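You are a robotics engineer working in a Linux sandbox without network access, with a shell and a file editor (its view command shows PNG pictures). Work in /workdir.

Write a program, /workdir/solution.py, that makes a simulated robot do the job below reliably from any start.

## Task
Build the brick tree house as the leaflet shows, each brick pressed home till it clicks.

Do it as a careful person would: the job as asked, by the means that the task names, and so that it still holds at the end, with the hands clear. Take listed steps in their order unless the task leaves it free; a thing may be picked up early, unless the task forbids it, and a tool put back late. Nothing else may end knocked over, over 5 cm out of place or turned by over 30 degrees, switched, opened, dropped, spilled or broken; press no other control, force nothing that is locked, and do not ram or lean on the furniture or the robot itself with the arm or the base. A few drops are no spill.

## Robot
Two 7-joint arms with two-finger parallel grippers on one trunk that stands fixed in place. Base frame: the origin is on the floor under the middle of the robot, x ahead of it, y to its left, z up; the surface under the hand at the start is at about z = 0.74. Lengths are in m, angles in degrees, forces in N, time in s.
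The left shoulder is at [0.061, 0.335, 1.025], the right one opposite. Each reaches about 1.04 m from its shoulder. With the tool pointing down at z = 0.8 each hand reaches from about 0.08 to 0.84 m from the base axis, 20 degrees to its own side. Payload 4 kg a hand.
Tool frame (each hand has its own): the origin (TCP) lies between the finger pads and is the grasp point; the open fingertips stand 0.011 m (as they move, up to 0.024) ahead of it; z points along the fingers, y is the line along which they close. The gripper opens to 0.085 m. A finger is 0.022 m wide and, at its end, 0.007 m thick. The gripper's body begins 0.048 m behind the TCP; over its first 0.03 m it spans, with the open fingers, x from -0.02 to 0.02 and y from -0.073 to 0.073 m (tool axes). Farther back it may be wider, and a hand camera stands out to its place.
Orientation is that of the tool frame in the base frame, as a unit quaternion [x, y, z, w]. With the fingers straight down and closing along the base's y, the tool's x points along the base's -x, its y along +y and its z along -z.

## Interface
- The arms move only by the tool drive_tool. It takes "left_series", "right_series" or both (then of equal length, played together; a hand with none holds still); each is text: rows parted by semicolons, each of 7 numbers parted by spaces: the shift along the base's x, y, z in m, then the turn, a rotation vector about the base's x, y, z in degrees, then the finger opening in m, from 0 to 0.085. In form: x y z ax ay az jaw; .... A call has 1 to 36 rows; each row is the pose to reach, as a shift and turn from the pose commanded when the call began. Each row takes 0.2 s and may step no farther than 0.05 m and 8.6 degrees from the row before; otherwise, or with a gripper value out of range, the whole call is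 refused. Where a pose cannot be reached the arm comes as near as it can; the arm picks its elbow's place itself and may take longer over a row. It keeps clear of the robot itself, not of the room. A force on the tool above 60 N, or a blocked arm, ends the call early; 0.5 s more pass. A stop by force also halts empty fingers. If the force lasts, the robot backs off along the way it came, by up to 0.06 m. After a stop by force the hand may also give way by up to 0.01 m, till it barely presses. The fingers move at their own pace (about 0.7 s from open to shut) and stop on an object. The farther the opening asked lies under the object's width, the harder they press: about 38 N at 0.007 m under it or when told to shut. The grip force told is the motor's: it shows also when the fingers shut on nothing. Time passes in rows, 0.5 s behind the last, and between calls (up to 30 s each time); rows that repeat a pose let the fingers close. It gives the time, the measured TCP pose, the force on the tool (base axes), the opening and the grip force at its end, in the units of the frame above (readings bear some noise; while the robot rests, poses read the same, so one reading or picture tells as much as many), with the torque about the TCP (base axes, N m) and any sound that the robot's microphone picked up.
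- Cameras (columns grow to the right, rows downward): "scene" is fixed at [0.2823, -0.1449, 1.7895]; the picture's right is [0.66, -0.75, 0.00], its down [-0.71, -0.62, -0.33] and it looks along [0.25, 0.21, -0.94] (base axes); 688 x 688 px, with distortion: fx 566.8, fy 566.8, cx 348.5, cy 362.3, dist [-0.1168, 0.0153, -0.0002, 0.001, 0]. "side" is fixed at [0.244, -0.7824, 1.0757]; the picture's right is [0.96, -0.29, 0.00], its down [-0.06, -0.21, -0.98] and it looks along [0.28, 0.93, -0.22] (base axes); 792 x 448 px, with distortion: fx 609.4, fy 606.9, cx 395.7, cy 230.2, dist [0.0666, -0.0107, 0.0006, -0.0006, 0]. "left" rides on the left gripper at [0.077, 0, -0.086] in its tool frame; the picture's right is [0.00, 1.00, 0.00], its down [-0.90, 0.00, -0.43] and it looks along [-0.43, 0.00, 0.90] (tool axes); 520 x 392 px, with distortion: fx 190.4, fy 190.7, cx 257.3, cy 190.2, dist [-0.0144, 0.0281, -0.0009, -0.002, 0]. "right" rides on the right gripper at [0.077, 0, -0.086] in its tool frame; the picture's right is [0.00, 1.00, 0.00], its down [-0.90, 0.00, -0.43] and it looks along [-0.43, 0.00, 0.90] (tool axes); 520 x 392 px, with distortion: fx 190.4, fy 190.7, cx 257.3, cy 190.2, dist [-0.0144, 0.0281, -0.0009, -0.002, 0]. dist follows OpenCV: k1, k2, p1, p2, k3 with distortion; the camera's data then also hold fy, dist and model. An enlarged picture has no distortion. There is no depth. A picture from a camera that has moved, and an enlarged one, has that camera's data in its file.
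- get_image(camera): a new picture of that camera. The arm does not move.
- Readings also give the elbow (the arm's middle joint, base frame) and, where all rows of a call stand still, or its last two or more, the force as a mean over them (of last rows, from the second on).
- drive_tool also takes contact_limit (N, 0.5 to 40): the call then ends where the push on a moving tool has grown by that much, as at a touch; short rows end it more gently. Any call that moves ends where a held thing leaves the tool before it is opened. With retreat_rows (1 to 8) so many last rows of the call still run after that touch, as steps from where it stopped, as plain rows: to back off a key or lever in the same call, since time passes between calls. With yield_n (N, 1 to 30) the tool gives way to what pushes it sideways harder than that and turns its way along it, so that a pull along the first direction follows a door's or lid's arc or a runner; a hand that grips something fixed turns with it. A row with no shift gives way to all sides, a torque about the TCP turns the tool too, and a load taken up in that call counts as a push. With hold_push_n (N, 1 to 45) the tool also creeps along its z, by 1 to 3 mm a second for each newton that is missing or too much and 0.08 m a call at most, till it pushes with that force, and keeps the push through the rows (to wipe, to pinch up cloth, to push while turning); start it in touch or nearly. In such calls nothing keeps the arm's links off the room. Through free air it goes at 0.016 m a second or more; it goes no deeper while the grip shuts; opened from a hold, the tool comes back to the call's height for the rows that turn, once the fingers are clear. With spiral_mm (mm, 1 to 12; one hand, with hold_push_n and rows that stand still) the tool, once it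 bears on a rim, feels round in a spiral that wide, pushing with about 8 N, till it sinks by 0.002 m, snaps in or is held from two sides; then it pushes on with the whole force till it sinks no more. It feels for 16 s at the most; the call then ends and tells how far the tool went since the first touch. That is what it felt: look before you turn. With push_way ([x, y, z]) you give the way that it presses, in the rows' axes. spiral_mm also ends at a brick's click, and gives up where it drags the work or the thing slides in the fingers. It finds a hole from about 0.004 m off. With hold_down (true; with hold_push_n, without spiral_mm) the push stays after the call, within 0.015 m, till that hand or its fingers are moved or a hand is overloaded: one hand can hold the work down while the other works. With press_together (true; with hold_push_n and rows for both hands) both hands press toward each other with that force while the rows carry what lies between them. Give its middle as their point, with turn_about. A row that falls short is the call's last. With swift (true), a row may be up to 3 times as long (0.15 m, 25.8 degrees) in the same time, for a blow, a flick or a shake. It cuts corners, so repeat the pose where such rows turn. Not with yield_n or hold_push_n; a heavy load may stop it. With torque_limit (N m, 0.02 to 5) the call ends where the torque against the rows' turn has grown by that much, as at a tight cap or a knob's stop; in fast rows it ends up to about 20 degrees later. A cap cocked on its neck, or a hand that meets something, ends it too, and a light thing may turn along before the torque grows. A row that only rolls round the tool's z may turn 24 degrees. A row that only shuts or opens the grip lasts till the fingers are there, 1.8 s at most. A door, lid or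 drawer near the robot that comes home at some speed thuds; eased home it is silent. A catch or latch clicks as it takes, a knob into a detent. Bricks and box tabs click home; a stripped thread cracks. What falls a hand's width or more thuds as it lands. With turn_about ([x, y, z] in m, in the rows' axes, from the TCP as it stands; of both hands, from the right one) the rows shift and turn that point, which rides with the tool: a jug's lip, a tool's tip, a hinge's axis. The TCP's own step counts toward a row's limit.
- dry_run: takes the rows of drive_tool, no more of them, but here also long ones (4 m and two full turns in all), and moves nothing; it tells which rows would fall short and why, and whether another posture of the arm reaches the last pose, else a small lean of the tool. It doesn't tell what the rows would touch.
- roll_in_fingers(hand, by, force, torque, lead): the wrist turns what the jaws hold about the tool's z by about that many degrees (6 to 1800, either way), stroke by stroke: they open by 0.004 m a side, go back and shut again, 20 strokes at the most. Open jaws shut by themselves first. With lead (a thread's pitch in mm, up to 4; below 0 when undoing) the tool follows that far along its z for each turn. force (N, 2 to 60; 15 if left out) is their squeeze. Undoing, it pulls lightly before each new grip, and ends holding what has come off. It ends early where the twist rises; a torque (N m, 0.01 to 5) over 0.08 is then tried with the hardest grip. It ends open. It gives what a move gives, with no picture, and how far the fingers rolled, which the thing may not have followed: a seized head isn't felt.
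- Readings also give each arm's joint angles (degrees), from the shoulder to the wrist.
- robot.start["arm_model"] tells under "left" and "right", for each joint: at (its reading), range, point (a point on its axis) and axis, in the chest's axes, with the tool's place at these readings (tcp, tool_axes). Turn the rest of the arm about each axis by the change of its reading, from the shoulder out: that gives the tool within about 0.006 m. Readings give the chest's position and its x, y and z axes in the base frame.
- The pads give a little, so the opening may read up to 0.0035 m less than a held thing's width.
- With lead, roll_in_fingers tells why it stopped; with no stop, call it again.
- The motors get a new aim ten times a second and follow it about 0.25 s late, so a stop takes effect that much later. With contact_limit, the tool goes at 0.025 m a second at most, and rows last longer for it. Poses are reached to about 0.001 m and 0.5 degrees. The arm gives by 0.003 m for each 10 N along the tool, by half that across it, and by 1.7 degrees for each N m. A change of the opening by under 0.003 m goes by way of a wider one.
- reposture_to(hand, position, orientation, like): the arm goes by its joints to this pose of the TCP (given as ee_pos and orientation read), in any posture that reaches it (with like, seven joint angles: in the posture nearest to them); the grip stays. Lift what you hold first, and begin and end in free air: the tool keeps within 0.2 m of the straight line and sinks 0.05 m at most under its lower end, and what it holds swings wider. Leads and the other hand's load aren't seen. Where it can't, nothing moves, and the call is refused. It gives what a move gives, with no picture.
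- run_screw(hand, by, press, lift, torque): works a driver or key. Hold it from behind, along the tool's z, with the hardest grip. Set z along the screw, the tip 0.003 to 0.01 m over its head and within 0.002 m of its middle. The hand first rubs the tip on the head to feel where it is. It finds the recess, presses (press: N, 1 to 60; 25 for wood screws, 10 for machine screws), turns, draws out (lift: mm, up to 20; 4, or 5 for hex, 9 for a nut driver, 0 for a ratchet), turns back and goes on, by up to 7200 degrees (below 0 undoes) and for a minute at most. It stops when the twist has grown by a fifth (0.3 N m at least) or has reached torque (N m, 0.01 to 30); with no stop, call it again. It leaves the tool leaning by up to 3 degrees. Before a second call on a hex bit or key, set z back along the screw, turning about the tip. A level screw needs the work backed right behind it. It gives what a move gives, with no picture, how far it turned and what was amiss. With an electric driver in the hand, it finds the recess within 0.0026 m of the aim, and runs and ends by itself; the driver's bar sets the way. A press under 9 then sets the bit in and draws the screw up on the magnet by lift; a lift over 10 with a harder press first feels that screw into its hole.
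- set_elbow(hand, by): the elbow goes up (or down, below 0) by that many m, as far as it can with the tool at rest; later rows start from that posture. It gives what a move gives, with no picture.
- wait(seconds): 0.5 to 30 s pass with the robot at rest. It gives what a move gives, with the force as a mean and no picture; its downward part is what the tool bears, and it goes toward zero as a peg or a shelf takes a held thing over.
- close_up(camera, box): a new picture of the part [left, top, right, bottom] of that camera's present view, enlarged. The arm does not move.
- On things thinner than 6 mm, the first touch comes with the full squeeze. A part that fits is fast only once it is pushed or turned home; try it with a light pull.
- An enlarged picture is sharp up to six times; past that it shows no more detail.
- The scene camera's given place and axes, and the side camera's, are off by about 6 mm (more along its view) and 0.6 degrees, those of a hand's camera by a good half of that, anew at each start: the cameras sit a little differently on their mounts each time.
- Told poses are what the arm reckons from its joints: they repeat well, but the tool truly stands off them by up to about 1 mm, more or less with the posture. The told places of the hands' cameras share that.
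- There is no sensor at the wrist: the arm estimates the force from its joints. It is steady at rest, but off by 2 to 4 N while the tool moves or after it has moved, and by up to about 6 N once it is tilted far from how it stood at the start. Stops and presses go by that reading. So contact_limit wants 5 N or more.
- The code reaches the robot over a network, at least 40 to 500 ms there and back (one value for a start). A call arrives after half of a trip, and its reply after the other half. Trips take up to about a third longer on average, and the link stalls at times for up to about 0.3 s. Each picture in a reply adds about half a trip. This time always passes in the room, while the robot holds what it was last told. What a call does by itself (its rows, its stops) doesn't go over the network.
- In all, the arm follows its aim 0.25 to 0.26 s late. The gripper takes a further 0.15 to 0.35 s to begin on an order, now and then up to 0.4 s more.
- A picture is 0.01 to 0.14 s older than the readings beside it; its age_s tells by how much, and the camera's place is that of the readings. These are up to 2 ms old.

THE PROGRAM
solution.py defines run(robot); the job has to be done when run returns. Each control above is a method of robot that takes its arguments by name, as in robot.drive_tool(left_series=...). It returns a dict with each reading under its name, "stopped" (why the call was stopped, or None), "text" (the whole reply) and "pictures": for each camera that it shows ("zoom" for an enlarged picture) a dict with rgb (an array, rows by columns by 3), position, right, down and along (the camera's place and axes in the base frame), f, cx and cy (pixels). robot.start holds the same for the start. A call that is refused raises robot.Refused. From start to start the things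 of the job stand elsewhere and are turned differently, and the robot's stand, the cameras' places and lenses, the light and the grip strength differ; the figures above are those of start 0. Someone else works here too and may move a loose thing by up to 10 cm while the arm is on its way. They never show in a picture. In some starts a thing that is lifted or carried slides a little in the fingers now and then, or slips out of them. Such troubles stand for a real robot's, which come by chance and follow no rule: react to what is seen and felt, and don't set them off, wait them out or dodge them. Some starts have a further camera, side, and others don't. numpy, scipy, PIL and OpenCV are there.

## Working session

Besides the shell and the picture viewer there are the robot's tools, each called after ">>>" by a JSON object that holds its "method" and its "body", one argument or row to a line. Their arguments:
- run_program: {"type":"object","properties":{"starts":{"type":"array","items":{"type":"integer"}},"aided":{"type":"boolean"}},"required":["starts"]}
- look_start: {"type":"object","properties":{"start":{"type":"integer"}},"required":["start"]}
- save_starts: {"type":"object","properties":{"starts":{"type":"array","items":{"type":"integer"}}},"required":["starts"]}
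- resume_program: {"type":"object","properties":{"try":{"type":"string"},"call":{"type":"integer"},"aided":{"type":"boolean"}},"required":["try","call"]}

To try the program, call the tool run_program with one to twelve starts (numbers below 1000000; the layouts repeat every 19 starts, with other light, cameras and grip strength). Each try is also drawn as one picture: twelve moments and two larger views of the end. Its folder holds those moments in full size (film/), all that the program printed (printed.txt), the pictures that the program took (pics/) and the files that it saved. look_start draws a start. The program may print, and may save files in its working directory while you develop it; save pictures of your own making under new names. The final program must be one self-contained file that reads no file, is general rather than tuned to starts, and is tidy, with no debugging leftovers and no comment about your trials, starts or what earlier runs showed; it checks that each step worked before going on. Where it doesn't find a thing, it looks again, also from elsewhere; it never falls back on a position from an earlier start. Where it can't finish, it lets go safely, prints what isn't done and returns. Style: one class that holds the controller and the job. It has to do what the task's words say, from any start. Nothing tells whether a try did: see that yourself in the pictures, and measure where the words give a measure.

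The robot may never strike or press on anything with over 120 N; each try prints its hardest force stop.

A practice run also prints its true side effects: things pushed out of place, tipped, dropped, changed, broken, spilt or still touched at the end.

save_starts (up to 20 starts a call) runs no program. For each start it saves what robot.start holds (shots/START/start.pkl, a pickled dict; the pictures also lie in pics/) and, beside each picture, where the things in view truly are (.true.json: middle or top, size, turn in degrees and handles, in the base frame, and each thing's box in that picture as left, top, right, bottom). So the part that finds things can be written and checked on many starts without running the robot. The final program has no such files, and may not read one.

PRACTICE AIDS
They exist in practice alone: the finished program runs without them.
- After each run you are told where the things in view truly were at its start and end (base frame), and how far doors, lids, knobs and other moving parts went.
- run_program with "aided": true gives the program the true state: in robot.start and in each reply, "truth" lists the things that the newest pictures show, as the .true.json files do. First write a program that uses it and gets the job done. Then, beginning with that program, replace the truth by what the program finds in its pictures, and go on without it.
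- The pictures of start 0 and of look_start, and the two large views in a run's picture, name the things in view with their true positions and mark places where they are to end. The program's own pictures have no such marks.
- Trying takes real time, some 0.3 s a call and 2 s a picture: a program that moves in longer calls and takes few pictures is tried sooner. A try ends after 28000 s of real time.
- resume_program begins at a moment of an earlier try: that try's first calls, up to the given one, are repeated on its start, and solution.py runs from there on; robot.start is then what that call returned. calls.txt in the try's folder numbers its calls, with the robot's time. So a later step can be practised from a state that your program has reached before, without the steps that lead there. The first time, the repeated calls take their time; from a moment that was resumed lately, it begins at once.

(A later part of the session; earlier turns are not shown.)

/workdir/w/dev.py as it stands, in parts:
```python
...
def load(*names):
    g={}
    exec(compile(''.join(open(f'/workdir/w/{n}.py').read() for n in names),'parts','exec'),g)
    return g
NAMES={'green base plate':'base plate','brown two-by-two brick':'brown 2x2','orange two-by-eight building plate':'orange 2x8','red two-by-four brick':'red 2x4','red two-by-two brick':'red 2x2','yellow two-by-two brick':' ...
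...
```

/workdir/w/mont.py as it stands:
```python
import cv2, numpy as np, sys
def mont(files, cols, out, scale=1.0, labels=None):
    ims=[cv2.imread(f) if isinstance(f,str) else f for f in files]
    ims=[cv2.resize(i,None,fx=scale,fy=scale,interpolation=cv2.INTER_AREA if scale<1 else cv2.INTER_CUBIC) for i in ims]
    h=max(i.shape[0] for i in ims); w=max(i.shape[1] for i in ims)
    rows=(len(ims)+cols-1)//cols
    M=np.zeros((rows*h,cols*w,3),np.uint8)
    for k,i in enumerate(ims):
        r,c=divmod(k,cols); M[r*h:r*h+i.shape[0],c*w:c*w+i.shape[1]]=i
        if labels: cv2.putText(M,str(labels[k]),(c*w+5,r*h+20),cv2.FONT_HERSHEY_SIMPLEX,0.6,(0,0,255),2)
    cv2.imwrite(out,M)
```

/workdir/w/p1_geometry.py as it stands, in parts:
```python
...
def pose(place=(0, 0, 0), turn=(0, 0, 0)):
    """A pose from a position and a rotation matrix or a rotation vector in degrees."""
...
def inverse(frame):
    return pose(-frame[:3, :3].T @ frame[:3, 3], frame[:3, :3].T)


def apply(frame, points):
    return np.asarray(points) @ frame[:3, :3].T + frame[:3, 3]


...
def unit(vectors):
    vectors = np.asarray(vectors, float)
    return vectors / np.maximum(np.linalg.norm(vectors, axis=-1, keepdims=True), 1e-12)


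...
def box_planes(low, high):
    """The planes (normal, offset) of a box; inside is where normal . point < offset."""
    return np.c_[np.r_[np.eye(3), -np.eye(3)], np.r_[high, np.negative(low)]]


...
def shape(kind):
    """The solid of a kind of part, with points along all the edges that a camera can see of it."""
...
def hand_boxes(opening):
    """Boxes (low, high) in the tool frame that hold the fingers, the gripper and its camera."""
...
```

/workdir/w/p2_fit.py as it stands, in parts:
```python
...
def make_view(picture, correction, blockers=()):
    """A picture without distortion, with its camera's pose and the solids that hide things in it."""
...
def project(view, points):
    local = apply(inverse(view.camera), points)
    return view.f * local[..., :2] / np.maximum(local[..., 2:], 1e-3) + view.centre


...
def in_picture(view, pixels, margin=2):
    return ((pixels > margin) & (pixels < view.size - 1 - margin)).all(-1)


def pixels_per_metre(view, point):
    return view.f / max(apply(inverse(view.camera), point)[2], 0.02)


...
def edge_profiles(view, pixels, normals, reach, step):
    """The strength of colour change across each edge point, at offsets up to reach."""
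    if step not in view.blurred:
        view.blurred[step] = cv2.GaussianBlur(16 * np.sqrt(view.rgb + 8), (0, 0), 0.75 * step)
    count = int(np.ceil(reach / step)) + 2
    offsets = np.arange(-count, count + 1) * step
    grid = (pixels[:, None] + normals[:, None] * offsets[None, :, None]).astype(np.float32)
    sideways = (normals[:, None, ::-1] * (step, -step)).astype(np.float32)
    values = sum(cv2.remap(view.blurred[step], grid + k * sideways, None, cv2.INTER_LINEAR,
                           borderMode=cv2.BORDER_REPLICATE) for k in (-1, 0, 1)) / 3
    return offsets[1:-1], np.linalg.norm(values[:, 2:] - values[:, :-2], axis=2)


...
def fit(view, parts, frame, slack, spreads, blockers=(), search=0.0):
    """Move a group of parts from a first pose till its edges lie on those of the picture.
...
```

```bash
cd /workdir/w; cat p3_find.py p4_arm.py collect.py exp3.py dev.py t5.py
```

```text
# ---------------------------------------------------------------- finding loose parts

TABLE, BOARD = 0.740, 0.751

# colour: range of hue, of saturation and of brightness beside the table's
COLOURS = {
    "red": ((-25, 11), (0.30, 1.0), (0.15, 9)),
    "brown": ((11, 35), (0.33, 0.76), (0.03, 0.66)),
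    "orange": ((13, 30), (0.62, 1.0), (0.55, 9)),
    "yellow": ((31, 52), (0.62, 1.0), (0.35, 9)),
    "light green": ((66, 98), (0.36, 1.0), (0.20, 9)),
    "green": ((104, 175), (0.20, 1.0), (0.08, 9)),
    "blue": ((205, 250), (0.25, 1.0), (0.10, 9)),
}
COARSE = (0.002, 0.002, 0.0015, 0.001, 0.0007, 0.0005, 0.0003, 0.0003)
FINE = (0.001, 0.0007, 0.0005, 0.0003, 0.0002, 0.0002)


def paint(view, points, grow=0.0):
    """The mask of the outline round some points, grown by so many m."""
    mask = np.zeros(view.size[::-1], np.uint8)
    hull = cv2.convexHull((project(view, points).clip(-4000, 4000) * 16).astype(np.int32))
    cv2.fillConvexPoly(mask, hull, 1, shift=4)
    if grow:
        width = max(1, round(2 * abs(grow) * pixels_per_metre(view, np.mean(points, 0))))
        cv2.polylines(mask, [hull], True, int(grow > 0), width, shift=4)
    return mask > 0


def balanced(view):
    """Hue, saturation and brightness, measured against the pale table top in the picture."""
    rgb = cv2.GaussianBlur(view.rgb, (0, 0), 0.8) + 1
    sample = rgb[::4, ::4][~view.hidden[::4, ::4]]
    ground = np.median(sample[sample.sum(1) >= np.percentile(sample.sum(1), 60)], 0)
    share = sample / ground
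    pale = sample[(share.min(1) > 0.75 * share.max(1)) & (share.max(1) > 0.55) & (sample.max(1) < 250)]
    ground = np.median(pale, 0) if len(pale) > 100 else ground
    hsv = cv2.cvtColor((rgb / ground * (1, 0.97, 0.88)).astype(np.float32), cv2.COLOR_RGB2HSV)
    hsv[..., 0] = (hsv[..., 0] + 60) % 360 - 60
    return hsv


def colour_mask(hsv, colour):
    low, high = np.array(COLOURS[colour]).T
    return ((hsv >= low) & (hsv <= high)).all(-1)


def has_colour(view, kind, frame):
    """Whether the part's place shows its colour. Glare pales it, so the richest pixels count."""
    pixels = view.hsv[paint(view, apply(frame, shape(kind).body), -0.001) & ~view.hidden]
    if len(pixels) < 30:
        return False
    hue, saturation, brightness = np.median(pixels[pixels[:, 1] >= np.percentile(pixels[:, 1], 70)], 0)
    (low, high), _, _ = COLOURS[shape(kind).colour]
    vivid = saturation * brightness > 0.42
    wanted = {"brown": not vivid, "orange": vivid, "yellow": saturation > 0.55}.get(shape(kind).colour, True)
    return bool(low <= hue <= high and saturation > 0.2 and wanted)


@lru_cache(None)
def resting_turns(kind):
    """The ways a part may lie, in families: upright, upside down, on a side, propped on an edge."""
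    solid = shape(kind)
    period = 360 if solid.sloped else 90 if solid.half[0] == solid.half[1] else 180
    step = min(11.25, 0.25 / solid.half[0])

    def spun(tip, span, coarser=1.0):
        return [pose(turn=(0, 0, yaw)) @ pose(turn=tip) for yaw in np.arange(0, span, step * coarser)]

    families = [spun((0, 0, 0), period)]
    if kind == "base plate":
        return families
    families.append(spun((0, 142 if solid.sloped else 180, 0), period))
    if solid.height == BRICK:
        tips = [(90, 0, 0)] + [(0, -90, 0)] * (period != 90) + [(-90, 0, 0)] * solid.sloped
        families += [spun(tip, 360) for tip in tips]
    lean = min(22, 0.55 / solid.half[0])
    families.append([pose(turn=lean * np.array([np.cos(way), np.sin(way), 0])) @ turn
                     for way in np.radians(np.arange(0, 360, 45)) for turn in spun((0, 0, 0), period, 1.4)])
    return families


def lowest(kind, frame):
    return float(apply(frame, shape(kind).outline)[:, 2].min())


def centre_of(part):
    return apply(part.pose, shape(part.kind).centre)


def outline_guesses(view, kind, evidence, pixel):
    """For each way of lying, the poses whose outlines best cover a patch of colour near a pixel.

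    evidence is 1 where the picture has the colour, -1 where it has not and 0 where that is unknown.
    """
    solid = shape(kind)
    shrink = min(1.0, 700 / pixels_per_metre(view, unproject(view, pixel, BOARD)))
    border = round(2.4 * solid.half[0] * 700) + 12
    small = cv2.resize(evidence, None, fx=shrink, fy=shrink, interpolation=cv2.INTER_AREA)
    small = cv2.copyMakeBorder(small, *[2 * border] * 4, cv2.BORDER_CONSTANT, value=0)
    middle = np.round(pixel * shrink).astype(int) + 2 * border
    window = small[middle[1] - border:middle[1] + border + 1, middle[0] - border:middle[0] + border + 1]
    guesses = []
    for family in resting_turns(kind):
        ranked = []
        for turn in family:
            points = apply(turn, solid.outline - solid.centre)
            height = BOARD - 0.003 - points[:, 2].min()
            outline = (project(view, points + unproject(view, pixel, height)) - pixel) * shrink
            half = min(int(np.abs(outline).max()) + 5, border)
            inside, around = np.zeros((2, 2 * half + 1, 2 * half + 1), np.uint8)
            hull = cv2.convexHull(((outline + half) * 16).astype(np.int32))
            cv2.polylines(around, [hull], True, 1, 7, shift=4)
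            cv2.fillConvexPoly(inside, hull, 1, shift=4)
            template = np.where(inside, 1, -1.0 * around).astype(np.float32)
            _, value, _, at = cv2.minMaxLoc(cv2.matchTemplate(window, template, cv2.TM_CCORR))
            spot = (middle - border + at + half + 0.5 - 2 * border) / shrink - 0.5
            ranked.append((value / np.abs(template).sum(),
                           shifted(turn, unproject(view, spot, height) - apply(turn, solid.centre))))
        ranked.sort(key=lambda entry: -entry[0])
        guesses += ranked[:2 + len(family) // 25]
    return [(value, kind, frame) for value, frame in guesses]


def sighting(view, kind, frame, blockers=(), slack=(0.01, 0.01, 0.01, 20, 20, 20), search=0.003):
    """Fit a loose part from a rough pose. Its merit is 0 where it can't be that part."""
    found = fit(view, [(kind, np.eye(4))], frame, slack, COARSE, blockers, search)
    outline = apply(found.pose, shape(kind).outline)
    pixels = project(view, outline)
    seen = in_picture(view, pixels)
    seen[seen] = ~view.hidden[tuple(pixels[seen].astype(int).T[::-1])]
    possible = TABLE - 0.010 < outline[:, 2].min() < BOARD + 0.16 and has_colour(view, kind, found.pose)
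    return SimpleNamespace(kind=kind, pose=found.pose, merit=found.score * possible, seen=seen.mean(),
                           distance=length(outline.mean(0) - view.camera[:3, 3]))


def solids_of(parts):
    return [(shape(part.kind).planes, part.pose, 0.0003) for part in parts]


def recognise(view, known=(), colours=tuple(COLOURS)):
    """The loose parts in a picture, other than the known ones."""
    found = []
    masks = {colour: colour_mask(view.hsv, colour) & ~view.hidden for colour in COLOURS}
    covered = view.hidden.copy()
    for part in known:
        covered |= paint(view, apply(part.pose, shape(part.kind).outline), 0.0015)
    for colour in colours:
        kinds = [kind for kind in KINDS if KINDS[kind][0] == colour]
        others = np.any([mask for name, mask in masks.items() if name != colour], 0)
        tried = np.zeros_like(covered)
        while True:
            mask = (masks[colour] & ~covered).astype(np.uint8)
            mask = cv2.morphologyEx(cv2.morphologyEx(mask, cv2.MORPH_OPEN, np.ones((2, 2))), cv2.MORPH_CLOSE, np.ones((7, 7)))
            _, labels, stats, middles = cv2.connectedComponentsWithStats(mask & ~tried)
            if len(stats) < 2:
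                break
            largest = 1 + stats[1:, cv2.CC_STAT_AREA].argmax()
            place = unproject(view, middles[largest], BOARD)
            area = stats[largest, cv2.CC_STAT_AREA] / pixels_per_metre(view, place) ** 2
            if stats[largest, cv2.CC_STAT_AREA] < 150:
                break
            patch = labels == largest
            evidence = np.where(mask, 1, np.where(covered | others, 0, -1)).astype(np.float32)
            guesses = [guess for kind in kinds if 0.2 < area / (4 * shape(kind).half[:2].prod()) < 6
                       and length(place - view.camera[:3, 3]) < 0.8
                       for guess in outline_guesses(view, kind, evidence, middles[largest])]
            best, top = None, max([value for value, _, _ in guesses], default=0)
            for value, kind, frame in guesses:
                if value > max(0.25, top - 0.2):
                    part = sighting(view, kind, frame, solids_of([*known, *found]))
                    inside = paint(view, apply(part.pose, shape(kind).outline))
                    around = paint(view, apply(part.pose, shape(kind).outline), 0.005) & ~inside
                    part.merit *= 1 - np.mean(evidence[around] > 0) if around.any() else 0
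                    part.mask = inside
                    if (inside & patch).sum() > 100 and (best is None or part.merit > best.merit):
                        best = part
            if best is not None and best.merit > 0.3:
                found.append(best)
                covered |= cv2.dilate(best.mask.astype(np.uint8), np.ones((5, 5))) > 0
            else:
                tried |= patch
    return found


# ---------------------------------------------------------------- the arms

SIDES = {"left": 1, "right": -1}
SHOULDER = np.array([0.061, 0.335, 1.025])
UPPER_ARM, FOREARM, WRIST_TO_TCP = 0.421, 0.314, 0.310
ELBOW_OUT = 15
DOWN = np.diag([1.0, -1.0, -1.0])


def shoulder(hand):
    return SHOULDER * (1, SIDES[hand], 1)


def tool_pose(place, yaw, lean=(0, 0, 0)):
    """The tool pointing down with its x axis (the camera's side) toward yaw, then tipped by lean."""
    return pose(place, lean) @ pose(turn=(0, 0, yaw)) @ pose(turn=DOWN)


def posture(hand, tool, elbow=None):
    """How the arm stands at a tool pose, with the elbow where it is told or else up and a little out.

    The yaw is counted on from the forearm's heading, so that turning from one yaw to
    another never runs through the wrist's end stop.
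    """
    wrist = apply(tool, (0, 0, -WRIST_TO_TCP))
    stretch = length(wrist - shoulder(hand))
    if elbow is None:
        way = unit(wrist - shoulder(hand))
        along = min((UPPER_ARM ** 2 - FOREARM ** 2 + stretch ** 2) / (2 * stretch), UPPER_ARM)
        up = Rotation.from_rotvec(-SIDES[hand] * ELBOW_OUT * way, degrees=True).apply(unit((0, 0, 1) - way[2] * way))
        elbow = shoulder(hand) + along * way + np.sqrt(UPPER_ARM ** 2 - along ** 2) * up
    lean = unit(np.cross((0, 0, -1), tool[:3, 2])) * angle_between((0, 0, -1), tool[:3, 2])
    forearm, side = apply(pose(turn=-lean), [wrist - elbow, tool[:3, 0]])
    heading = np.degrees(np.arctan2(forearm[1], forearm[0]))
    twist = wrapped(np.degrees(np.arctan2(side[1], side[0])) - heading)
    return SimpleNamespace(stretch=stretch, bend=angle_between(wrist - elbow, tool[:3, 2]),
                           twist=twist, yaw=heading + twist, lean=lean)


def reaches(hand, tool, spare=0.0):
    arm = posture(hand, tool)
    return 0.33 < arm.stretch < 0.722 - spare and 15 < arm.bend < 108 and abs(arm.twist) < 150


import pickle
class X:
    def __init__(s, robot):
        s.robot, s.now = robot, robot.start
        s.jaw = {h: 0.085 for h in SIDES}; s.log = []
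        s.lens = {h: robot.start['pictures'][h] for h in SIDES}
        s.mount = {h: inverse(s.tool(h)) @ make_view(s.lens[h], np.eye(4)).told for h in SIDES}
        s.truth = {}
        for t in robot.start.get('truth', []): s.truth[(t['name'], tuple(t['centre']))] = t
    def tool(s, h):
        return pose(s.now[h + '_ee_pos'], Rotation.from_quat(s.now[h + '_orientation']).as_matrix())
    def move(s, h, *goals, jaw=None, hold=1, step=0.045, **kw):
        if jaw is not None: s.jaw[h] = jaw
        first = s.tool(h); a = posture(h, first, np.array(s.now[h + '_elbow']))
        state = np.r_[first[:3, 3], a.yaw, a.lean]; path = []
        for g in goals:
            b = posture(h, g); end = np.r_[g[:3, 3], b.yaw, b.lean]; d = end - state
            n = int(max(1, np.ceil(length(d[:3]) / step), np.ceil(length(d[3:]) / 7.5)))
            path += [tool_pose(v[:3], v[3], v[4:]) for v in np.linspace(state, end, n + 1)[1:]]; state = end
        path += [path[-1]] * hold
        while path:
            rows, path = path[:22], path[22:]
            text = ';'.join(' '.join('%.5f' % v for v in np.r_[p[:3, 3] - first[:3, 3], turn_of(p @ inverse(first)), s.jaw[h]]) for p in rows)
            s.now = s.robot.drive_tool(**{h + '_series': text}, **kw); first = rows[-1]
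            if s.now['stopped']: break
        e = s.tool(h); b = posture(h, e); a = posture(h, e, np.array(s.now[h + '_elbow']))
        extra = [l for l in s.now['text'].split('\n') if 'reach' in l or 'heard' in l or 'felt' in l]
        s.moves.append((h, e, s.now[h + '_joint angles'], s.now[h + '_elbow']))
        err = length(e[:3, 3] - goals[-1][:3, 3])
        if (err > 0.003 and not kw) or extra: print(h, 'err %.1f' % (err * 1000), s.now[h + '_joint angles'], 'twist %.0f/%.0f' % (a.twist, b.twist), extra)
    moves = []
    def look(s, h, point, span, tag):
        lens = s.lens[h]; local = apply(inverse(s.tool(h) @ s.mount[h]), point)
        size = np.array(lens['rgb'].shape[1::-1])
        half = size / 2 / np.clip(size[1] * local[2] / lens['f'] / span, 1.05, 6)
        mid = np.clip(lens['f'] * local[:2] / local[2] + (lens['cx'], lens['cy']), half, size - half)
        r = s.robot.close_up(camera=h, box=[round(float(v), 1) for v in np.r_[mid - half, mid + half]])
        for t in r.get('truth', []): s.truth[(t['name'], tuple(t['centre']))] = t
        s.log.append(dict(tag=tag, hand=h, pic=r['pictures']['zoom'], tool=s.tool(h), jaw=s.now[h + '_grip_width'], truth=r.get('truth'), point=point))
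        return r
    def save(s):
        pickle.dump(dict(log=s.log, truth=list(s.truth.values()), moves=s.moves), open('log.pkl', 'wb'))
def park(h): return tool_pose((0.36, 0.50 * SIDES[h], 1.02), -100 * SIDES[h])

def run(robot):
    x = X(robot); rng = np.random.default_rng(int(robot.start['left_ee_pos'][0] * 1e4))
    for h in SIDES:
        x.move(h, park(h), jaw=0.045)
        x.look(h, apply(x.tool(h), (0, 0, 0.003)), 0.065, 'pads')
    for h, ys in (('right', (-0.17, 0.05)), ('left', (0.50, 0.27))):
        for y in ys:
            x.move(h, tool_pose((0.57, y, 1.0), -125 * SIDES[h] if y != 0.5 else -110), jaw=0.085)
            for X_ in (0.53, 0.76): x.look(h, (X_, y, 0.755), 0.32, 'survey')
        x.move(h, park(h))
    T = list(x.truth.values())
    pick = [t for t in T if t['tilt'] or 'base' in t['name']]; rest = [t for t in T if t not in pick]
    pick += [rest[i] for i in rng.permutation(len(rest))[:4]]
    pick.sort(key=lambda t: t['centre'][1])
    last = None
    for t in pick:
        c = np.array(t['centre']); h = 'left' if c[1] > 0.0 else 'right'
        if last and last != h: x.move(last, park(last))
        last = h
        for k in range(200):
            out = unit(np.r_[c[:2] - shoulder(h)[:2], 0]); lean = np.cross((0, 0, -1), out) * (k // 8) * 4
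            g = tool_pose(c, rng.uniform(-180, 180), lean) @ pose((0, 0, -0.085))
            if reaches(h, g): break
        x.move(h, g, jaw=0.06)
        x.look(h, c, 0.22 if 'base' in t['name'] else 0.15, 'close')
    x.save()
import sys,pickle,time,json,glob
sys.path.insert(0,'/workdir/w')
from mont import mont
def load(*names):
    g={}
    exec(compile(''.join(open(f'/workdir/w/{n}.py').read() for n in names),'parts','exec'),g)
    return g
NAMES={'green base plate':'base plate','brown two-by-two brick':'brown 2x2','orange two-by-eight building plate':'orange 2x8','red two-by-four brick':'red 2x4','red two-by-two brick':'red 2x2','yellow two-by-two brick':'yellow 2x2','blue two-by-two sloped brick':'blue slope','green two-by-six brick':'green 2x6','light green two-by-four brick':'light green 2x4','green two-by-two brick':'green 2x2'}
def draw(g,view,items,k=2,img=None):
    import cv2,numpy as np
    im=img if img is not None else cv2.resize(view.rgb.astype(np.uint8)[...,::-1],None,fx=k,fy=k,interpolation=cv2.INTER_CUBIC)
    for parts,T,*rest in items:
        e=g['seen_edges'](view,parts,T,rest[0] if rest else ())
        for p,b in zip(g['project'](view,g['apply'](T,e.points)),e.on_body):
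            cv2.circle(im,tuple(np.round(((p+0.5)*k-0.5)*16).astype(int)),10,(255,0,255) if b else (255,255,0),-1,cv2.LINE_AA,4)
    return im
from dev import *
g=load('p1_geometry','p2_fit','p3_find'); globals().update(g)
np.set_printoptions(precision=2,suppress=True,linewidth=200)
def mk(e):
    v=make_view(e['pic'],np.eye(4),[(box_planes(*b),e['tool'],-0.003) for b in hand_boxes(e['jaw'])[:8]])
    v.hidden=np.any([paint(v,apply(e['tool'],box_corners(*b)),0.004) for b in hand_boxes(e['jaw'])[:8]],0); v.hsv=balanced(v); return v
def judge(p,truth):
    so=shape(p.kind); c=apply(p.pose,(0,0,(so.height+STUD_HEIGHT)/2)); t=min(truth,key=lambda t:length(c-t['centre']))
    tilt=angle_between(p.pose[:3,2],(0,0,1)); yaw=np.degrees(np.arctan2(p.pose[1,0],p.pose[0,0]))
    per=360 if so.sloped else 90 if so.half[0]==so.half[1] else 180
    dy=(yaw-t['yaw']+per/2)%per-per/2
    ok=NAMES[t['name']]==p.kind and length(c-t['centre'])<0.012 and abs(tilt-t['tilt'])<7 and (abs(dy)<6 or t['tilt']>60)
    return ok,t,c,tilt,dy
if __name__=='__main__':
  G=[];ims=[];t0=time.time();n=0
  for f in sys.argv[1:]:
    d=pickle.load(open(f+'/log.pkl','rb')); s=f.split('start')[-1]
    for i,e in enumerate(d['log']):
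        if e['tag']=='pads': continue
        v=mk(e); P=recognise(v); n+=1; hit=[];bad=False
        for p in P:
            ok,t,c,tilt,dy=judge(p,d['truth'])
            if ok: G.append((p.merit,p.seen)); hit.append(t)
            elif p.seen>0.75 and p.merit>0.4: bad=True; print(s,i,'WRONG',p.kind,'merit %.2f seen %.2f low %.3f tilt %.0f dy %.0f'%(p.merit,p.seen,lowest(p.kind,p.pose),tilt,dy),c,NAMES[t['name']],t['tilt'],'%.3f'%length(c-t['centre']))
        for t in d['truth']:
            px=project(v,apply(pose(t['centre'],(0,0,t['yaw'])),box_corners(-np.array(t['size'])/2,np.array(t['size'])/2)))
            if t not in hit and in_picture(v,px).all() and not v.hidden[tuple(px.astype(int).T[::-1])].any(): print(s,i,'MISSED',NAMES[t['name']],t['centre'],t['tilt']); bad=True
        if bad:
            im=draw(g,v,[([(p.kind,np.eye(4))],p.pose) for p in P],k=1); cv2.putText(im,f'{s} {i}',(5,20),0,0.7,(0,0,255),2); ims.append(im)
  G=np.array(G); print(len(G),'good; merit pct',np.percentile(G[G[:,1]>0.75,0],[0,2,10,50,90]),'s/pic',(time.time()-t0)/n)
  if ims: mont(ims[:12],4,'m1.png',0.9)
```

View /workdir/start0/pics/000_scene.png

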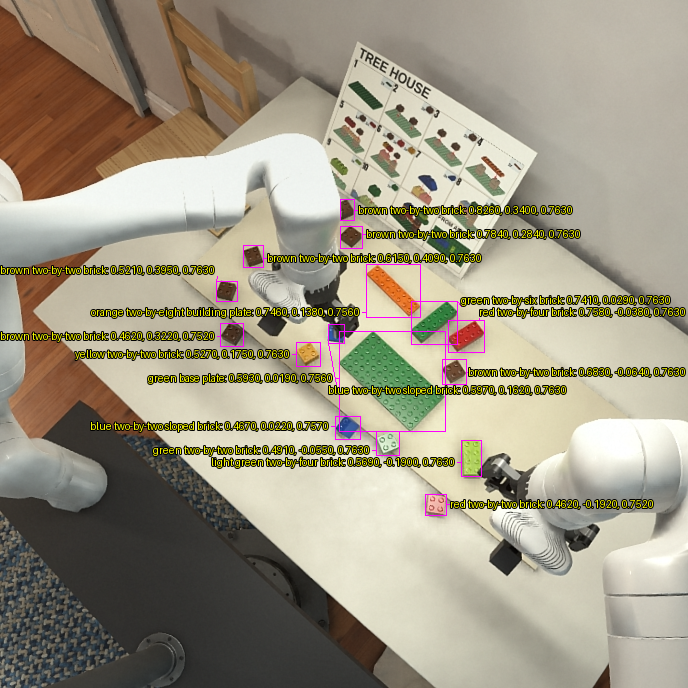

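View /workdir/w/m1.png

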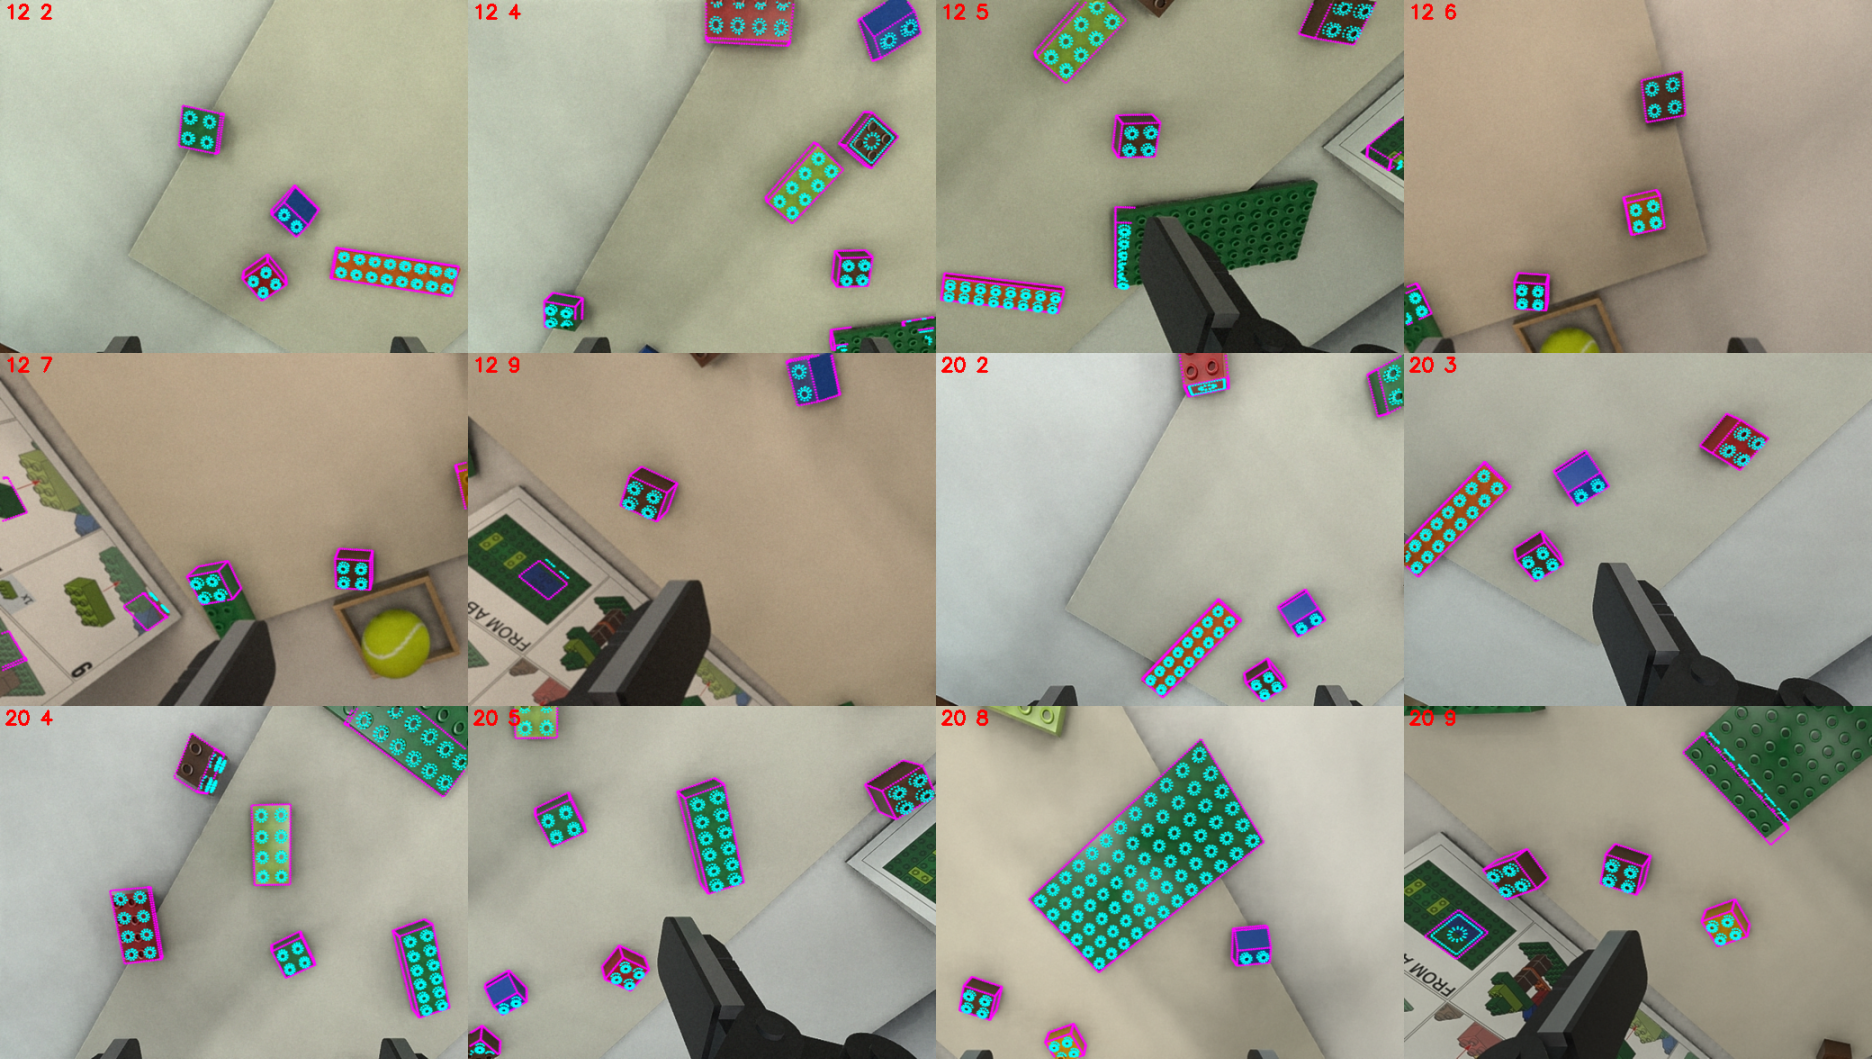

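```bash
cd /workdir; ls runs; cat runs/003_start0/printed.txt | cut -c1-260 | tail -60; cat runs/003_start0/calls.txt | cut -c1-200 | tail -30
```

```text
002_start0
003_start0
004_start0
005_start0
006_start12
006_start20
006_start25
006_start3
006_start8
006_start9
left_orientation: [-0.676, 0.737, 0.0, 0.0]
left_force: [-2.4, 0.7, 0.5]
left_wrist_torque: [-0.06, -0.31, 0.03]
left_grip_width: 0.0853
left_gripper_force: 0.0
left_joint angles: [27.2, 50.2, -6.8, 59.9, 5.6, 70.2, 61.5]
left_elbow: [0.3489, 0.187, 1.2949]
right_ee_pos: [0.3499, -0.3999, 1.1002]
right_orientation: [-0.001, 1.0, 0.0, 0.001]
right_force: [-0.8, -0.3, -0.3]
right_wrist_torque: [0.03, -0.09, -0.08]
right_grip_width: 0.0853
right_gripper_force: 0.1
right_joint angles: [-84.8, 29.5, -107.5, 97.0, 28.1, 92.2, 156.2]
right_elbow: [0.0649, -0.5322, 1.394]
left joints allow a turn about the tool's z of: [130.0, -270.0]
chest position: [0.0001, -0.0, 1.0247]
chest axes: [[1.0, 0.0, 0.0], [0.0, 1.0, 0.0], [0.0, 0.0, 1.0]]
dict_keys(['stopped', 'text', 'taken', 'truth', 'pictures']) taken
dict_keys(['stopped', 'text', '1.60 times; it has an f, cx and cy of its own', 'truth', 'pictures']) 1.60 times; it has an f, cx and cy of its own
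{'stopped': None, 'text': 'left hand would fall short: row 2, 3 (row 2: joint 4 at its end (1 is at the shoulder); short by 0.186 m and 0.0 degrees; another posture of the arm reaches the last pose)', 'left hand would fall short': 'row 2, 3 (row 2: joint 4 at 
go err [-0.3  1.1  0.1] t 8.0 [0.6147, 0.4101, 0.8801] [-0.515, 0.857, 0.0, 0.001] F [-2.3, 1.8, 0.3] T [-0.33, -0.34, -0.07] w 0.0853 0.0 stop: None []
go err [ 0.3 -0.5 -0.1] t 9.5 [0.6153, 0.4085, 0.8205] [-0.515, 0.857, 0.001, -0.002] F [-1.6, -0.1, -0.2] T [0.16, -0.13, -0.13] w 0.0552 0.2 stop: None []
go err [ 0.3 -0.1  0.2] t 10.8 [0.6153, 0.4089, 0.7788] [-0.515, 0.857, -0.001, 0.002] F [-1.4, 0.6, -0.5] T [0.01, -0.09, -0.05] w 0.0552 0.0 stop: None []
still t 12.4 [0.6153, 0.4088, 0.7791] [-0.515, 0.857, -0.001, 0.002] F [-1.3, 0.9, -0.6] T [0.0, -0.09, -0.06] w 0.0315 37.6 stop: None []
go err [-0.1 -0.2  0.7] t 13.9 [0.6149, 0.4088, 0.8413] [-0.515, 0.857, 0.0, 0.001] F [-2.4, 0.3, -1.7] T [-0.01, -0.37, -0.06] w 0.0315 38.1 stop: None []
go err [ 0.1  0.1 -1.1] t 17.4 [0.5889, -0.0287, 0.8339] [-0.672, 0.74, 0.0, -0.002] F [-1.8, 1.8, -0.5] T [-0.21, -0.11, -0.01] w 0.0315 37.8 stop: None []
go err [ 0.5  0.4 -0.1] t 18.6 [0.5893, -0.0284, 0.8349] [-0.679, 0.734, -0.001, -0.002] F [-0.6, -0.3, -1.2] T [0.08, -0.02, 0.03] w 0.0315 37.8 stop: None []
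go err [-0.1  0.   0.4] t 20.1 [0.5887, -0.0288, 0.7934] [-0.676, 0.737, 0.0, 0.003] F [0.2, 0.2, -0.2] T [0.0, -0.01, -0.01] w 0.0315 38.1 stop: None []
go err [-0.3  0.   0.4] t 21.1 [0.5885, -0.0288, 0.7934] [-0.676, 0.737, 0.001, -0.002] F [0.3, 0.4, 0.9] T [-0.11, 0.14, -0.03] w 0.0315 37.7 stop: None []
touch err [ 0.1 -0.1  5.6] t 23.7 [0.5889, -0.0289, 0.7886] [-0.676, 0.737, 0.001, -0.002] F [-1.1, 0.5, 2.4] T [-0.04, -0.21, -0.07] w 0.0315 38.0 stop: stopped in row 9 (left hand): the force on the tool changed by as much as was asked; the commanded pose no
push15 t 26.4 [0.5893, -0.0296, 0.7855] [-0.676, 0.737, -0.001, 0.0] F [-4.0, 2.0, 14.7] T [0.33, -0.08, -0.02] w 0.0315 37.7 stop: None ['heard: click']
push25 t 29.0 [0.5896, -0.0297, 0.7852] [-0.676, 0.737, -0.002, 0.001] F [-6.1, 4.5, 24.4] T [0.36, -0.03, -0.03] w 0.0315 37.9 stop: None []
push40 t 31.6 [0.5916, -0.0312, 0.7851] [-0.674, 0.738, -0.004, 0.0] F [-9.5, 6.7, 38.6] T [0.28, 0.15, -0.07] w 0.0315 37.9 stop: None []
clock: 31.6
left_ee_pos: [0.5916, -0.0312, 0.7851]
left_orientation: [-0.674, 0.738, -0.004, 0.0]
left_force: [-9.5, 6.7, 38.6]
left_mean force: [-10.22, 7.17, 37.86]
left_wrist_torque: [0.28, 0.15, -0.07]
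left_grip_width: 0.0315
left_gripper_force: 37.9
left_joint angles: [32.1, 59.5, -4.6, 58.1, 4.4, 62.1, 58.7]
left_elbow: [0.3701, 0.1421, 1.2392]
right_ee_pos: [0.3488, -0.3999, 1.1007]
right_orientation: [-0.001, 1.0, 0.0, 0.001]
right_force: [0.3, -0.3, -1.3]
right_mean force: [-0.1, -0.07, -0.7]
right_wrist_torque: [0.12, 0.05, 0.01]
right_grip_width: 0.0853
right_gripper_force: 0.1
right_joint angles: [-84.8, 29.5, -107.5, 97.0, 28.1, 92.3, 156.2]
right_elbow: [0.065, -0.5319, 1.394]
left joints allow a turn about the tool's z of: [140.0, -260.0]
chest position: [-0.0008, 0.0003, 1.0249]
chest axes: [[1.0, 0.0, 0.0009], [0.0, 1.0, -0.0002], [-0.0009, 0.0002, 1.0]]
still t 34.0 [0.5909, -0.0309, 0.7849] [-0.674, 0.738, -0.004, 0.001] F [-3.3, -0.5, 0.5] T [0.24, -0.37, -0.13] w 0.0504 0.1 stop: None []
go err [ -2.8   2.  -27.7] t 35.2 [0.586, -0.0268, 0.8073] [-0.674, 0.738, 0.003, 0.0] F [-2.5, 1.5, -0.5] T [-0.2, -0.36, -0.14] w 0.0504 0.1 stop: None []
go err [ 0.2 -0.4 -0.5] t 37.1 [0.589, -0.0292, 0.8545] [-0.678, 0.735, 0.002, 0.001] F [-3.0, 3.1, -0.1] T [-0.32, -0.51, 0.05] w 0.0 31.0 stop: None []
real 62.535951375961304
6 5.2 s dry_run
7 8.0 s drive_tool
8 8.1 s get_image
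9 8.2 s close_up
10 9.5 s drive_tool
11 9.6 s close_up
12 10.8 s drive_tool
13 12.4 s drive_tool
14 12.5 s close_up
15 12.6 s close_up
16 13.9 s drive_tool
17 13.9 s get_image
18 14.2 s close_up
19 17.4 s drive_tool
20 18.6 s drive_tool
21 18.7 s close_up
22 20.1 s drive_tool
23 21.1 s drive_tool
24 21.2 s close_up
25 23.7 s drive_tool
26 23.8 s close_up
27 26.4 s drive_tool
28 29.0 s drive_tool
29 31.6 s drive_tool
30 31.7 s close_up
31 34.0 s drive_tool
32 35.2 s drive_tool
33 35.3 s close_up
34 37.1 s drive_tool
35 37.2 s close_up
```

```bash
cd /workdir; python3 - <<'E'
import pickle,numpy as np,json,glob
d=pickle.load(open('runs/006_start3/log.pkl','rb'))
e=d['log'][5]; print({k:(v if k!='rgb' else v.shape) for k,v in e['pic'].items()}); print(e['truth'][0])
for s in range(19):
    T={}
    for f in glob.glob(f'shots/{s}/pics/*.true.json'):
        j=json.load(open(f)); j=j if isinstance(j,list) else j.get('things',j)
        for t in j: T[(t['name'],tuple(t['centre']))]=t
    p=[t for t in T.values() if 'base' in t['name']]
    print(s,len(T),[(t['centre'],t['yaw'],t['tilt']) for t in p], sorted(set(t['centre'][2] for t in T.values())))
E
```

```text
{'position': array([0.5253, 0.1124, 1.0867]), 'right': array([0.8198, 0.5726, 0.006 ]), 'down': array([ 0.5139, -0.7403,  0.4335]), 'along': array([ 0.2527, -0.3523, -0.9012]), 'f': 464.4, 'cx': 71.7, 'cy': 168.1, 'age_s': 0.098, 'rgb': (392, 520, 3)}
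{'name': 'green base plate', 'centre': [0.656, 0.232, 0.756], 'size': [0.192, 0.096, 0.011], 'yaw': -76.0, 'tilt': 0, 'foot_top_z': [0.751, 0.762]}
0 16 [([0.593, 0.019, 0.756], -95.0, 0)] [0.752, 0.756, 0.757, 0.763]
1 16 [([0.54, 0.252, 0.756], 4.0, 0)] [0.752, 0.756, 0.761, 0.763]
2 16 [([0.493, 0.126, 0.756], 6.0, 0)] [0.752, 0.756, 0.757, 0.763]
3 16 [([0.656, 0.232, 0.756], -76.0, 0)] [0.756, 0.757, 0.758, 0.763]
4 16 [([0.516, 0.204, 0.756], -34.0, 0)] [0.756, 0.763]
5 16 [([0.724, 0.251, 0.756], 8.0, 0)] [0.756, 0.757, 0.763]
6 16 [([0.551, 0.22, 0.756], 121.0, 0)] [0.756, 0.76, 0.763]
7 16 [([0.686, 0.196, 0.756], 97.0, 0)] [0.756, 0.759, 0.763]
8 16 [([0.634, 0.162, 0.756], -175.0, 0)] [0.752, 0.756, 0.759, 0.763]
9 16 [([0.458, 0.05, 0.753], 80.0, 7)] [0.752, 0.753, 0.756, 0.763]
10 16 [([0.536, 0.155, 0.756], -123.0, 0)] [0.752, 0.756, 0.763]
11 16 [([0.723, 0.095, 0.756], 161.0, 0)] [0.756, 0.76, 0.763]
12 16 [([0.843, 0.024, 0.755], -137.0, 6)] [0.755, 0.756, 0.758, 0.763]
13 16 [([0.616, 0.091, 0.756], 91.0, 0)] [0.756, 0.757, 0.758, 0.763]
14 16 [([0.525, 0.088, 0.756], 5.0, 0)] [0.756, 0.763]
15 16 [([0.525, 0.094, 0.756], 133.0, 0)] [0.756, 0.757, 0.763]
16 16 [([0.619, 0.203, 0.756], 90.0, 0)] [0.756, 0.757, 0.763]
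17 16 [([0.713, 0.066, 0.756], 14.0, 0)] [0.756, 0.757, 0.758, 0.763]
18 16 [([0.707, 0.234, 0.756], 6.0, 0)] [0.756, 0.757, 0.763]
```

```bash
cd /workdir; cat w/base.py; grep -h "stop" runs/00[345]_start0/printed.txt | grep -v "stop: None" | cut -c150-700; ls runs/003_start0; cat runs/004_start0/printed.txt | cut -c1-330 | tail -32
```

```text
import numpy as np, pickle, time
from scipy.spatial.transform import Rotation as Rot
def down(yaw, pitch=0.0):
    a=np.radians(yaw)
    R=np.array([[np.cos(a),np.sin(a),0],[np.sin(a),-np.cos(a),0],[0,0,-1.]]).T
    return R@Rot.from_euler('y',pitch,degrees=True).as_matrix()
class X:
    def __init__(s,robot):
        s.r=robot; s.last=robot.start; s.jaw={'left':0.085,'right':0.085}; s.log=[]
    def pose(s,h):
        return np.array(s.last[h+'_ee_pos']), Rot.from_quat(s.last[h+'_orientation']).as_matrix()
    def note(s,tag,h):
        r=s.last
        extra=[l for l in r['text'].split('\n') if not l.startswith(('left','right','clock','chest'))]
        print(tag,'t',r['clock'],r[h+'_ee_pos'],r[h+'_orientation'],'F',r[h+'_force'],'T',r[h+'_wrist_torque'],'w',r[h+'_grip_width'],r[h+'_gripper_force'],'stop:',r['stopped'],extra)
    def go(s,h,p=None,R=None,jaw=None,hold=1,step=0.04,tag='go',**kw):
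        p0,R0=s.pose(h)
        p=p0 if p is None else np.array(p,float); R=R0 if R is None else R
        if jaw is not None: s.jaw[h]=jaw
        d=p-p0; w=Rot.from_matrix(R@R0.T).as_rotvec(degrees=True)
        n=int(max(1,np.ceil(np.linalg.norm(d)/step),np.ceil(np.linalg.norm(w)/8)))
        rows=[np.r_[d*k/n,w*k/n,s.jaw[h]] for k in list(range(1,n+1))+[n]*hold]
        s.last=s.r.drive_tool(**{h+'_series':';'.join(' '.join('%.5f'%v for v in r) for r in rows)},**kw)
        s.note(tag+' err %s'%np.round((s.pose(h)[0]-p)*1000,1),h); return s.last
    def still(s,h,n=2,jaw=None,tag='still',**kw):
        if jaw is not None: s.jaw[h]=jaw
        s.last=s.r.drive_tool(**{h+'_series':';'.join(['0 0 0 0 0 0 %.4f'%s.jaw[h]]*n)},**kw)
        s.note(tag,h); return s.last
    def pic(s,cam,tag=''):
        r=s.r.get_image(camera=cam); s.log.append((tag,cam,r)); return r
    def zoom(s,cam,box,tag=''):
        H,W=s.r.start['pictures'][cam]['rgb'].shape[:2]; box=np.array(box,float)
        box[[0,2]]+=max(0,-box[0])-max(0,box[2]-W); box[[1,3]]+=max(0,-box[1])-max(0,box[3]-H)
        r=s.r.close_up(camera=cam,box=[float(b) for b in box]); s.log.append((tag,cam,r)); return r
    def zoom_at(s,h,P,z,tag=''):
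        p,R=s.pose(h); c=p+R@np.array([0.077,0,-0.086])
        A=np.array([[0,1,0],[-0.9023,0,-0.4311],[-0.4311,0,0.9023]])@R.T
        q=A@(np.array(P)-c); u=257.3+190.4*q[0]/q[2]; v=190.2+190.7*q[1]/q[2]
        return s.zoom(h,[round(u-260/z),round(v-196/z),round(u+260/z),round(v+196/z)],tag)
    def save(s):
        pickle.dump(s.log,open('log.pkl','wb'))
def zoom_fixed(x,cam,P,z,tag=''):
    p=x.r.start['pictures'][cam]; A=np.array([p['right'],p['down'],p['along']]); q=A@(np.array(P)-p['position'])
    u=p['cx']+p['f']*q[0]/q[2]; v=p['cy']+p['f']*q[1]/q[2]; H,W=p['rgb'].shape[:2]
    return x.zoom(cam,[round(u-W/2/z),round(v-H/2/z),round(u+W/2/z),round(v+H/2/z)],tag)
def tr(r,name):
    for t in r['truth']:
        if name in t['name']: print('   TRUTH',t['name'],t['centre'],t['yaw'],t['tilt'])


another posture of the arm reaches the last pose)', 'left hand would fall short': 'row 2, 3 (row 2: joint 4 at its end (1 is at the shoulder); short by 0.186 m and 0.0 degrees; another posture of the arm reaches the last pose)', 'truth': [{'name': 'green base plate', 'centre': [0.593, 0.019, 0.756], 'size': [0.192, 0.096, 0.011], 'yaw': -95.0, 'tilt': 0, 'foot_top_z': [0.751, 0.762]}, {'name': 'brown two-by-two brick', 'centre': [0.615, 0.409, 0.763], 'size': [0.032, 0.032, 0.023], 'yaw': -118.0, 'tilt': 0, 'foot_top_z': [0.751, 0.774]}, {'name'
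top: stopped in row 9 (left hand): the force on the tool changed by as much as was asked; the commanded pose now lies on the row's line, as far along as the tool got ["stopped in row 9 (left hand): the force on the tool changed by as much as was asked; the commanded pose now lies on the row's line, as far along as the tool got"]
topped in row 2 (left hand): the force on the tool changed by as much as was asked; the commanded pose now lies on the row's line, as far along as the tool got ["stopped in row 2 (left hand): the force on the tool changed by as much as was asked; the commanded pose now lies on the row's line, as far along as the tool got"]
stopped in row 1 (left hand): the force on the tool changed by as much as was asked; the commanded pose now lies on the row's line, as far along as the tool got ["stopped in row 1 (left hand): the force on the tool changed by as much as was asked; the commanded pose now lies on the row's line, as far along as the tool got"]
pped in row 1 (left hand): the force on the tool changed by as much as was asked; the commanded pose now lies on the row's line, as far along as the tool got ["stopped in row 1 (left hand): the force on the tool changed by as much as was asked; the commanded pose now lies on the row's line, as far along as the tool got"]
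stopped in row 1 (left hand): the held thing left the tool; the commanded pose is now the measured one ['stopped in row 1 (left hand): the held thing left the tool; the commanded pose is now the measured one']
calls.txt
film
film.png
log.pkl
pics
printed.txt
solution.py
go err [ 0.  -0.7 -0.2] t 3.6 [0.35, 0.3993, 1.0998] [-0.001, 1.0, 0.0, 0.0] F [-2.2, 0.5, 0.2] T [0.05, -0.35, -0.04] w 0.0853 0.0 stop: None []
go err [4.1 8.1 4.6] t 6.0 [0.4041, -0.3919, 0.9846] [-0.528, 0.849, 0.0, 0.002] F [-0.2, -0.1, 1.5] T [0.05, 0.04, -0.05] w 0.0853 0.1 stop: None []
still t 7.2 [0.4042, -0.392, 0.9848] [-0.527, 0.85, -0.001, 0.001] F [0.4, 0.6, 0.3] T [-0.07, 0.13, 0.0] w 0.0853 0.0 stop: None []
Traceback (most recent call last):
  File "solution.py", line 54, in run
    x.still(h,3,jaw=j); zoom_fixed(x,'side',P+[0,0,0.07],1.5,'finger')
                        ~~~~~~~~~~^^^^^^^^^^^^^^^^^^^^^^^^^^^^^^^^^^^^
  File "solution.py", line 43, in zoom_fixed
    return x.zoom(cam,[round(u-W/2/z),round(v-H/2/z),round(u+W/2/z),round(v+H/2/z)],tag)
           ~~~~~~^^^^^^^^^^^^^^^^^^^^^^^^^^^^^^^^^^^^^^^^^^^^^^^^^^^^^^^^^^^^^^^^^^^^^^^
  File "solution.py", line 32, in zoom
    r=s.r.close_up(camera=cam,box=[float(b) for b in box]); s.log.append((tag,cam,r)); return r
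Refused: -17.0 is not a number from 0 to 448
```

```bash
cd /workdir/w; cat > t6.py <<'E'
from dev import *
import numpy as np
src=''.join(open(f'/workdir/w/{n}.py').read() for n in ('p1_geometry','p2_fit','p3_find'))
np.set_printoptions(precision=2,suppress=True,linewidth=200)
for name,tf in (('sqrt','16 * np.sqrt(view.rgb + 8)'),('plain','view.rgb * 1.0'),('sq','view.rgb**2 / 200')):
  g={}; exec(src.replace('16 * np.sqrt(view.rgb + 8)',tf),g); globals().update(g); rows=[]
  for f in sorted(glob.glob('../runs/006_start*')):
    d=pickle.load(open(f+'/log.pkl','rb'))
    for h in ('left','right'):
        R=[]
        for e in d['log']:
            if e['tag']=='pads' or e['hand']!=h: continue
            v=make_view(e['pic'],np.eye(4),[(box_planes(*b),e['tool'],-0.003) for b in hand_boxes(e['jaw'])[:8]])
            for t in d['truth']:
                if t['tilt']: continue
                k=NAMES[t['name']]; so=shape(k); z=0.751 if t['foot_top_z'][0]>0.745 else 0.740
                T=pose((*t['centre'][:2],z),(0,0,t['yaw']))
                if not in_picture(v,project(v,apply(T,so.outline))).all(): continue
                r=fit(v,[(k,np.eye(4))],T,(0.02,0.02,0.02,0.3,0.3,5),COARSE,search=0.008)
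                if r.score>0.55 and r.count>100: R.append((k,apply(inverse(v.told),apply(T,so.centre)),apply(inverse(v.told),apply(r.pose,so.centre)),pixels_per_metre(v,T[:3,3])/1000,r.score))
        if len(R)<6: continue
        A=np.array([r[1] for r in R]);B=np.array([r[2] for r in R]);hw=np.array([shape(r[0]).half[:2].mean()*1000*r[3] for r in R])
        def res(x): return (apply(pose(x[:3]/1000,x[3:6]),B*(1-x[6]/hw)[:,None])-A)*1000
        def w(x):
            r=res(x); ray=unit(B); dep=(r*ray).sum(1); return np.r_[(r-dep[:,None]*ray).ravel(),dep*hw/80]
        s=least_squares(w,np.zeros(7),loss='soft_l1'); r=res(s.x); dep=(r*unit(B)).sum(1); close=np.array([r_[3]>1.9 for r_ in R])
        rows.append(np.r_[s.x,np.median([r_[4] for r_ in R]),dep[close].std() if close.any() else 0,dep[~close].std()])
        if name=='sqrt': print(f[-7:],h,len(R),rows[-1])
  print(name,np.mean(rows,0),np.std(rows,0))
E
python3 t6.py
```

```text
start12 left 11 [ 1.37 -1.42  6.01 -0.28  0.19  0.13  0.43  0.64  0.12  2.23]
start12 right 16 [ 0.85 -0.05 -2.4  -0.04 -0.16 -0.11  0.21  0.73  0.1   0.8 ]
start20 left 12 [ 2.8  -2.76 -0.16 -0.64  0.53  0.42  0.17  0.7   0.46  1.87]
start20 right 15 [ 4.66  1.48 -6.76  0.1  -0.45  0.01  0.22  0.76  0.    0.95]
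start25 left 18 [ 5.32 -0.12  2.12 -0.08 -0.33 -0.13  0.13  0.74  0.53  1.03]
start25 right 10 [ 1.44 -2.77 -3.42 -0.13 -0.24  0.26  0.32  0.71  0.62  0.95]
_start3 left 13 [ 0.64  0.02 -3.36  0.24 -0.67  0.37  0.35  0.69  0.53  2.52]
_start3 right 12 [ 1.45 -3.82 -0.29 -0.02 -0.42  0.33  0.13  0.8   0.4   0.67]
_start8 left 17 [ 0.38  0.81 -6.15 -0.01  0.02  0.14  0.26  0.72  0.29  0.82]
_start8 right 11 [ 2.95 -4.32 -2.88  0.07  0.18 -0.15  0.15  0.78  0.    0.78]
_start9 left 17 [ 5.68  1.48 -3.98  0.11 -0.4   0.2   0.11  0.78  0.39  0.66]
_start9 right 15 [-0.89  0.5   0.52 -0.26 -0.11  0.32  0.22  0.71  0.    1.31]
sqrt [ 2.22 -0.92 -1.73 -0.08 -0.15  0.15  0.23  0.73  0.29  1.21] [1.99 1.96 3.43 0.22 0.32 0.19 0.09 0.04 0.22 0.61]
plain [ 2.21 -0.88 -1.71 -0.07 -0.15  0.15  0.17  0.74  0.28  0.97] [1.99 2.   3.44 0.22 0.32 0.19 0.06 0.05 0.22 0.34]
sq [ 2.15 -0.83 -1.77 -0.07 -0.14  0.16  0.07  0.7   0.27  1.01] [2.02 2.07 3.36 0.23 0.33 0.2  0.03 0.06 0.23 0.31]
```

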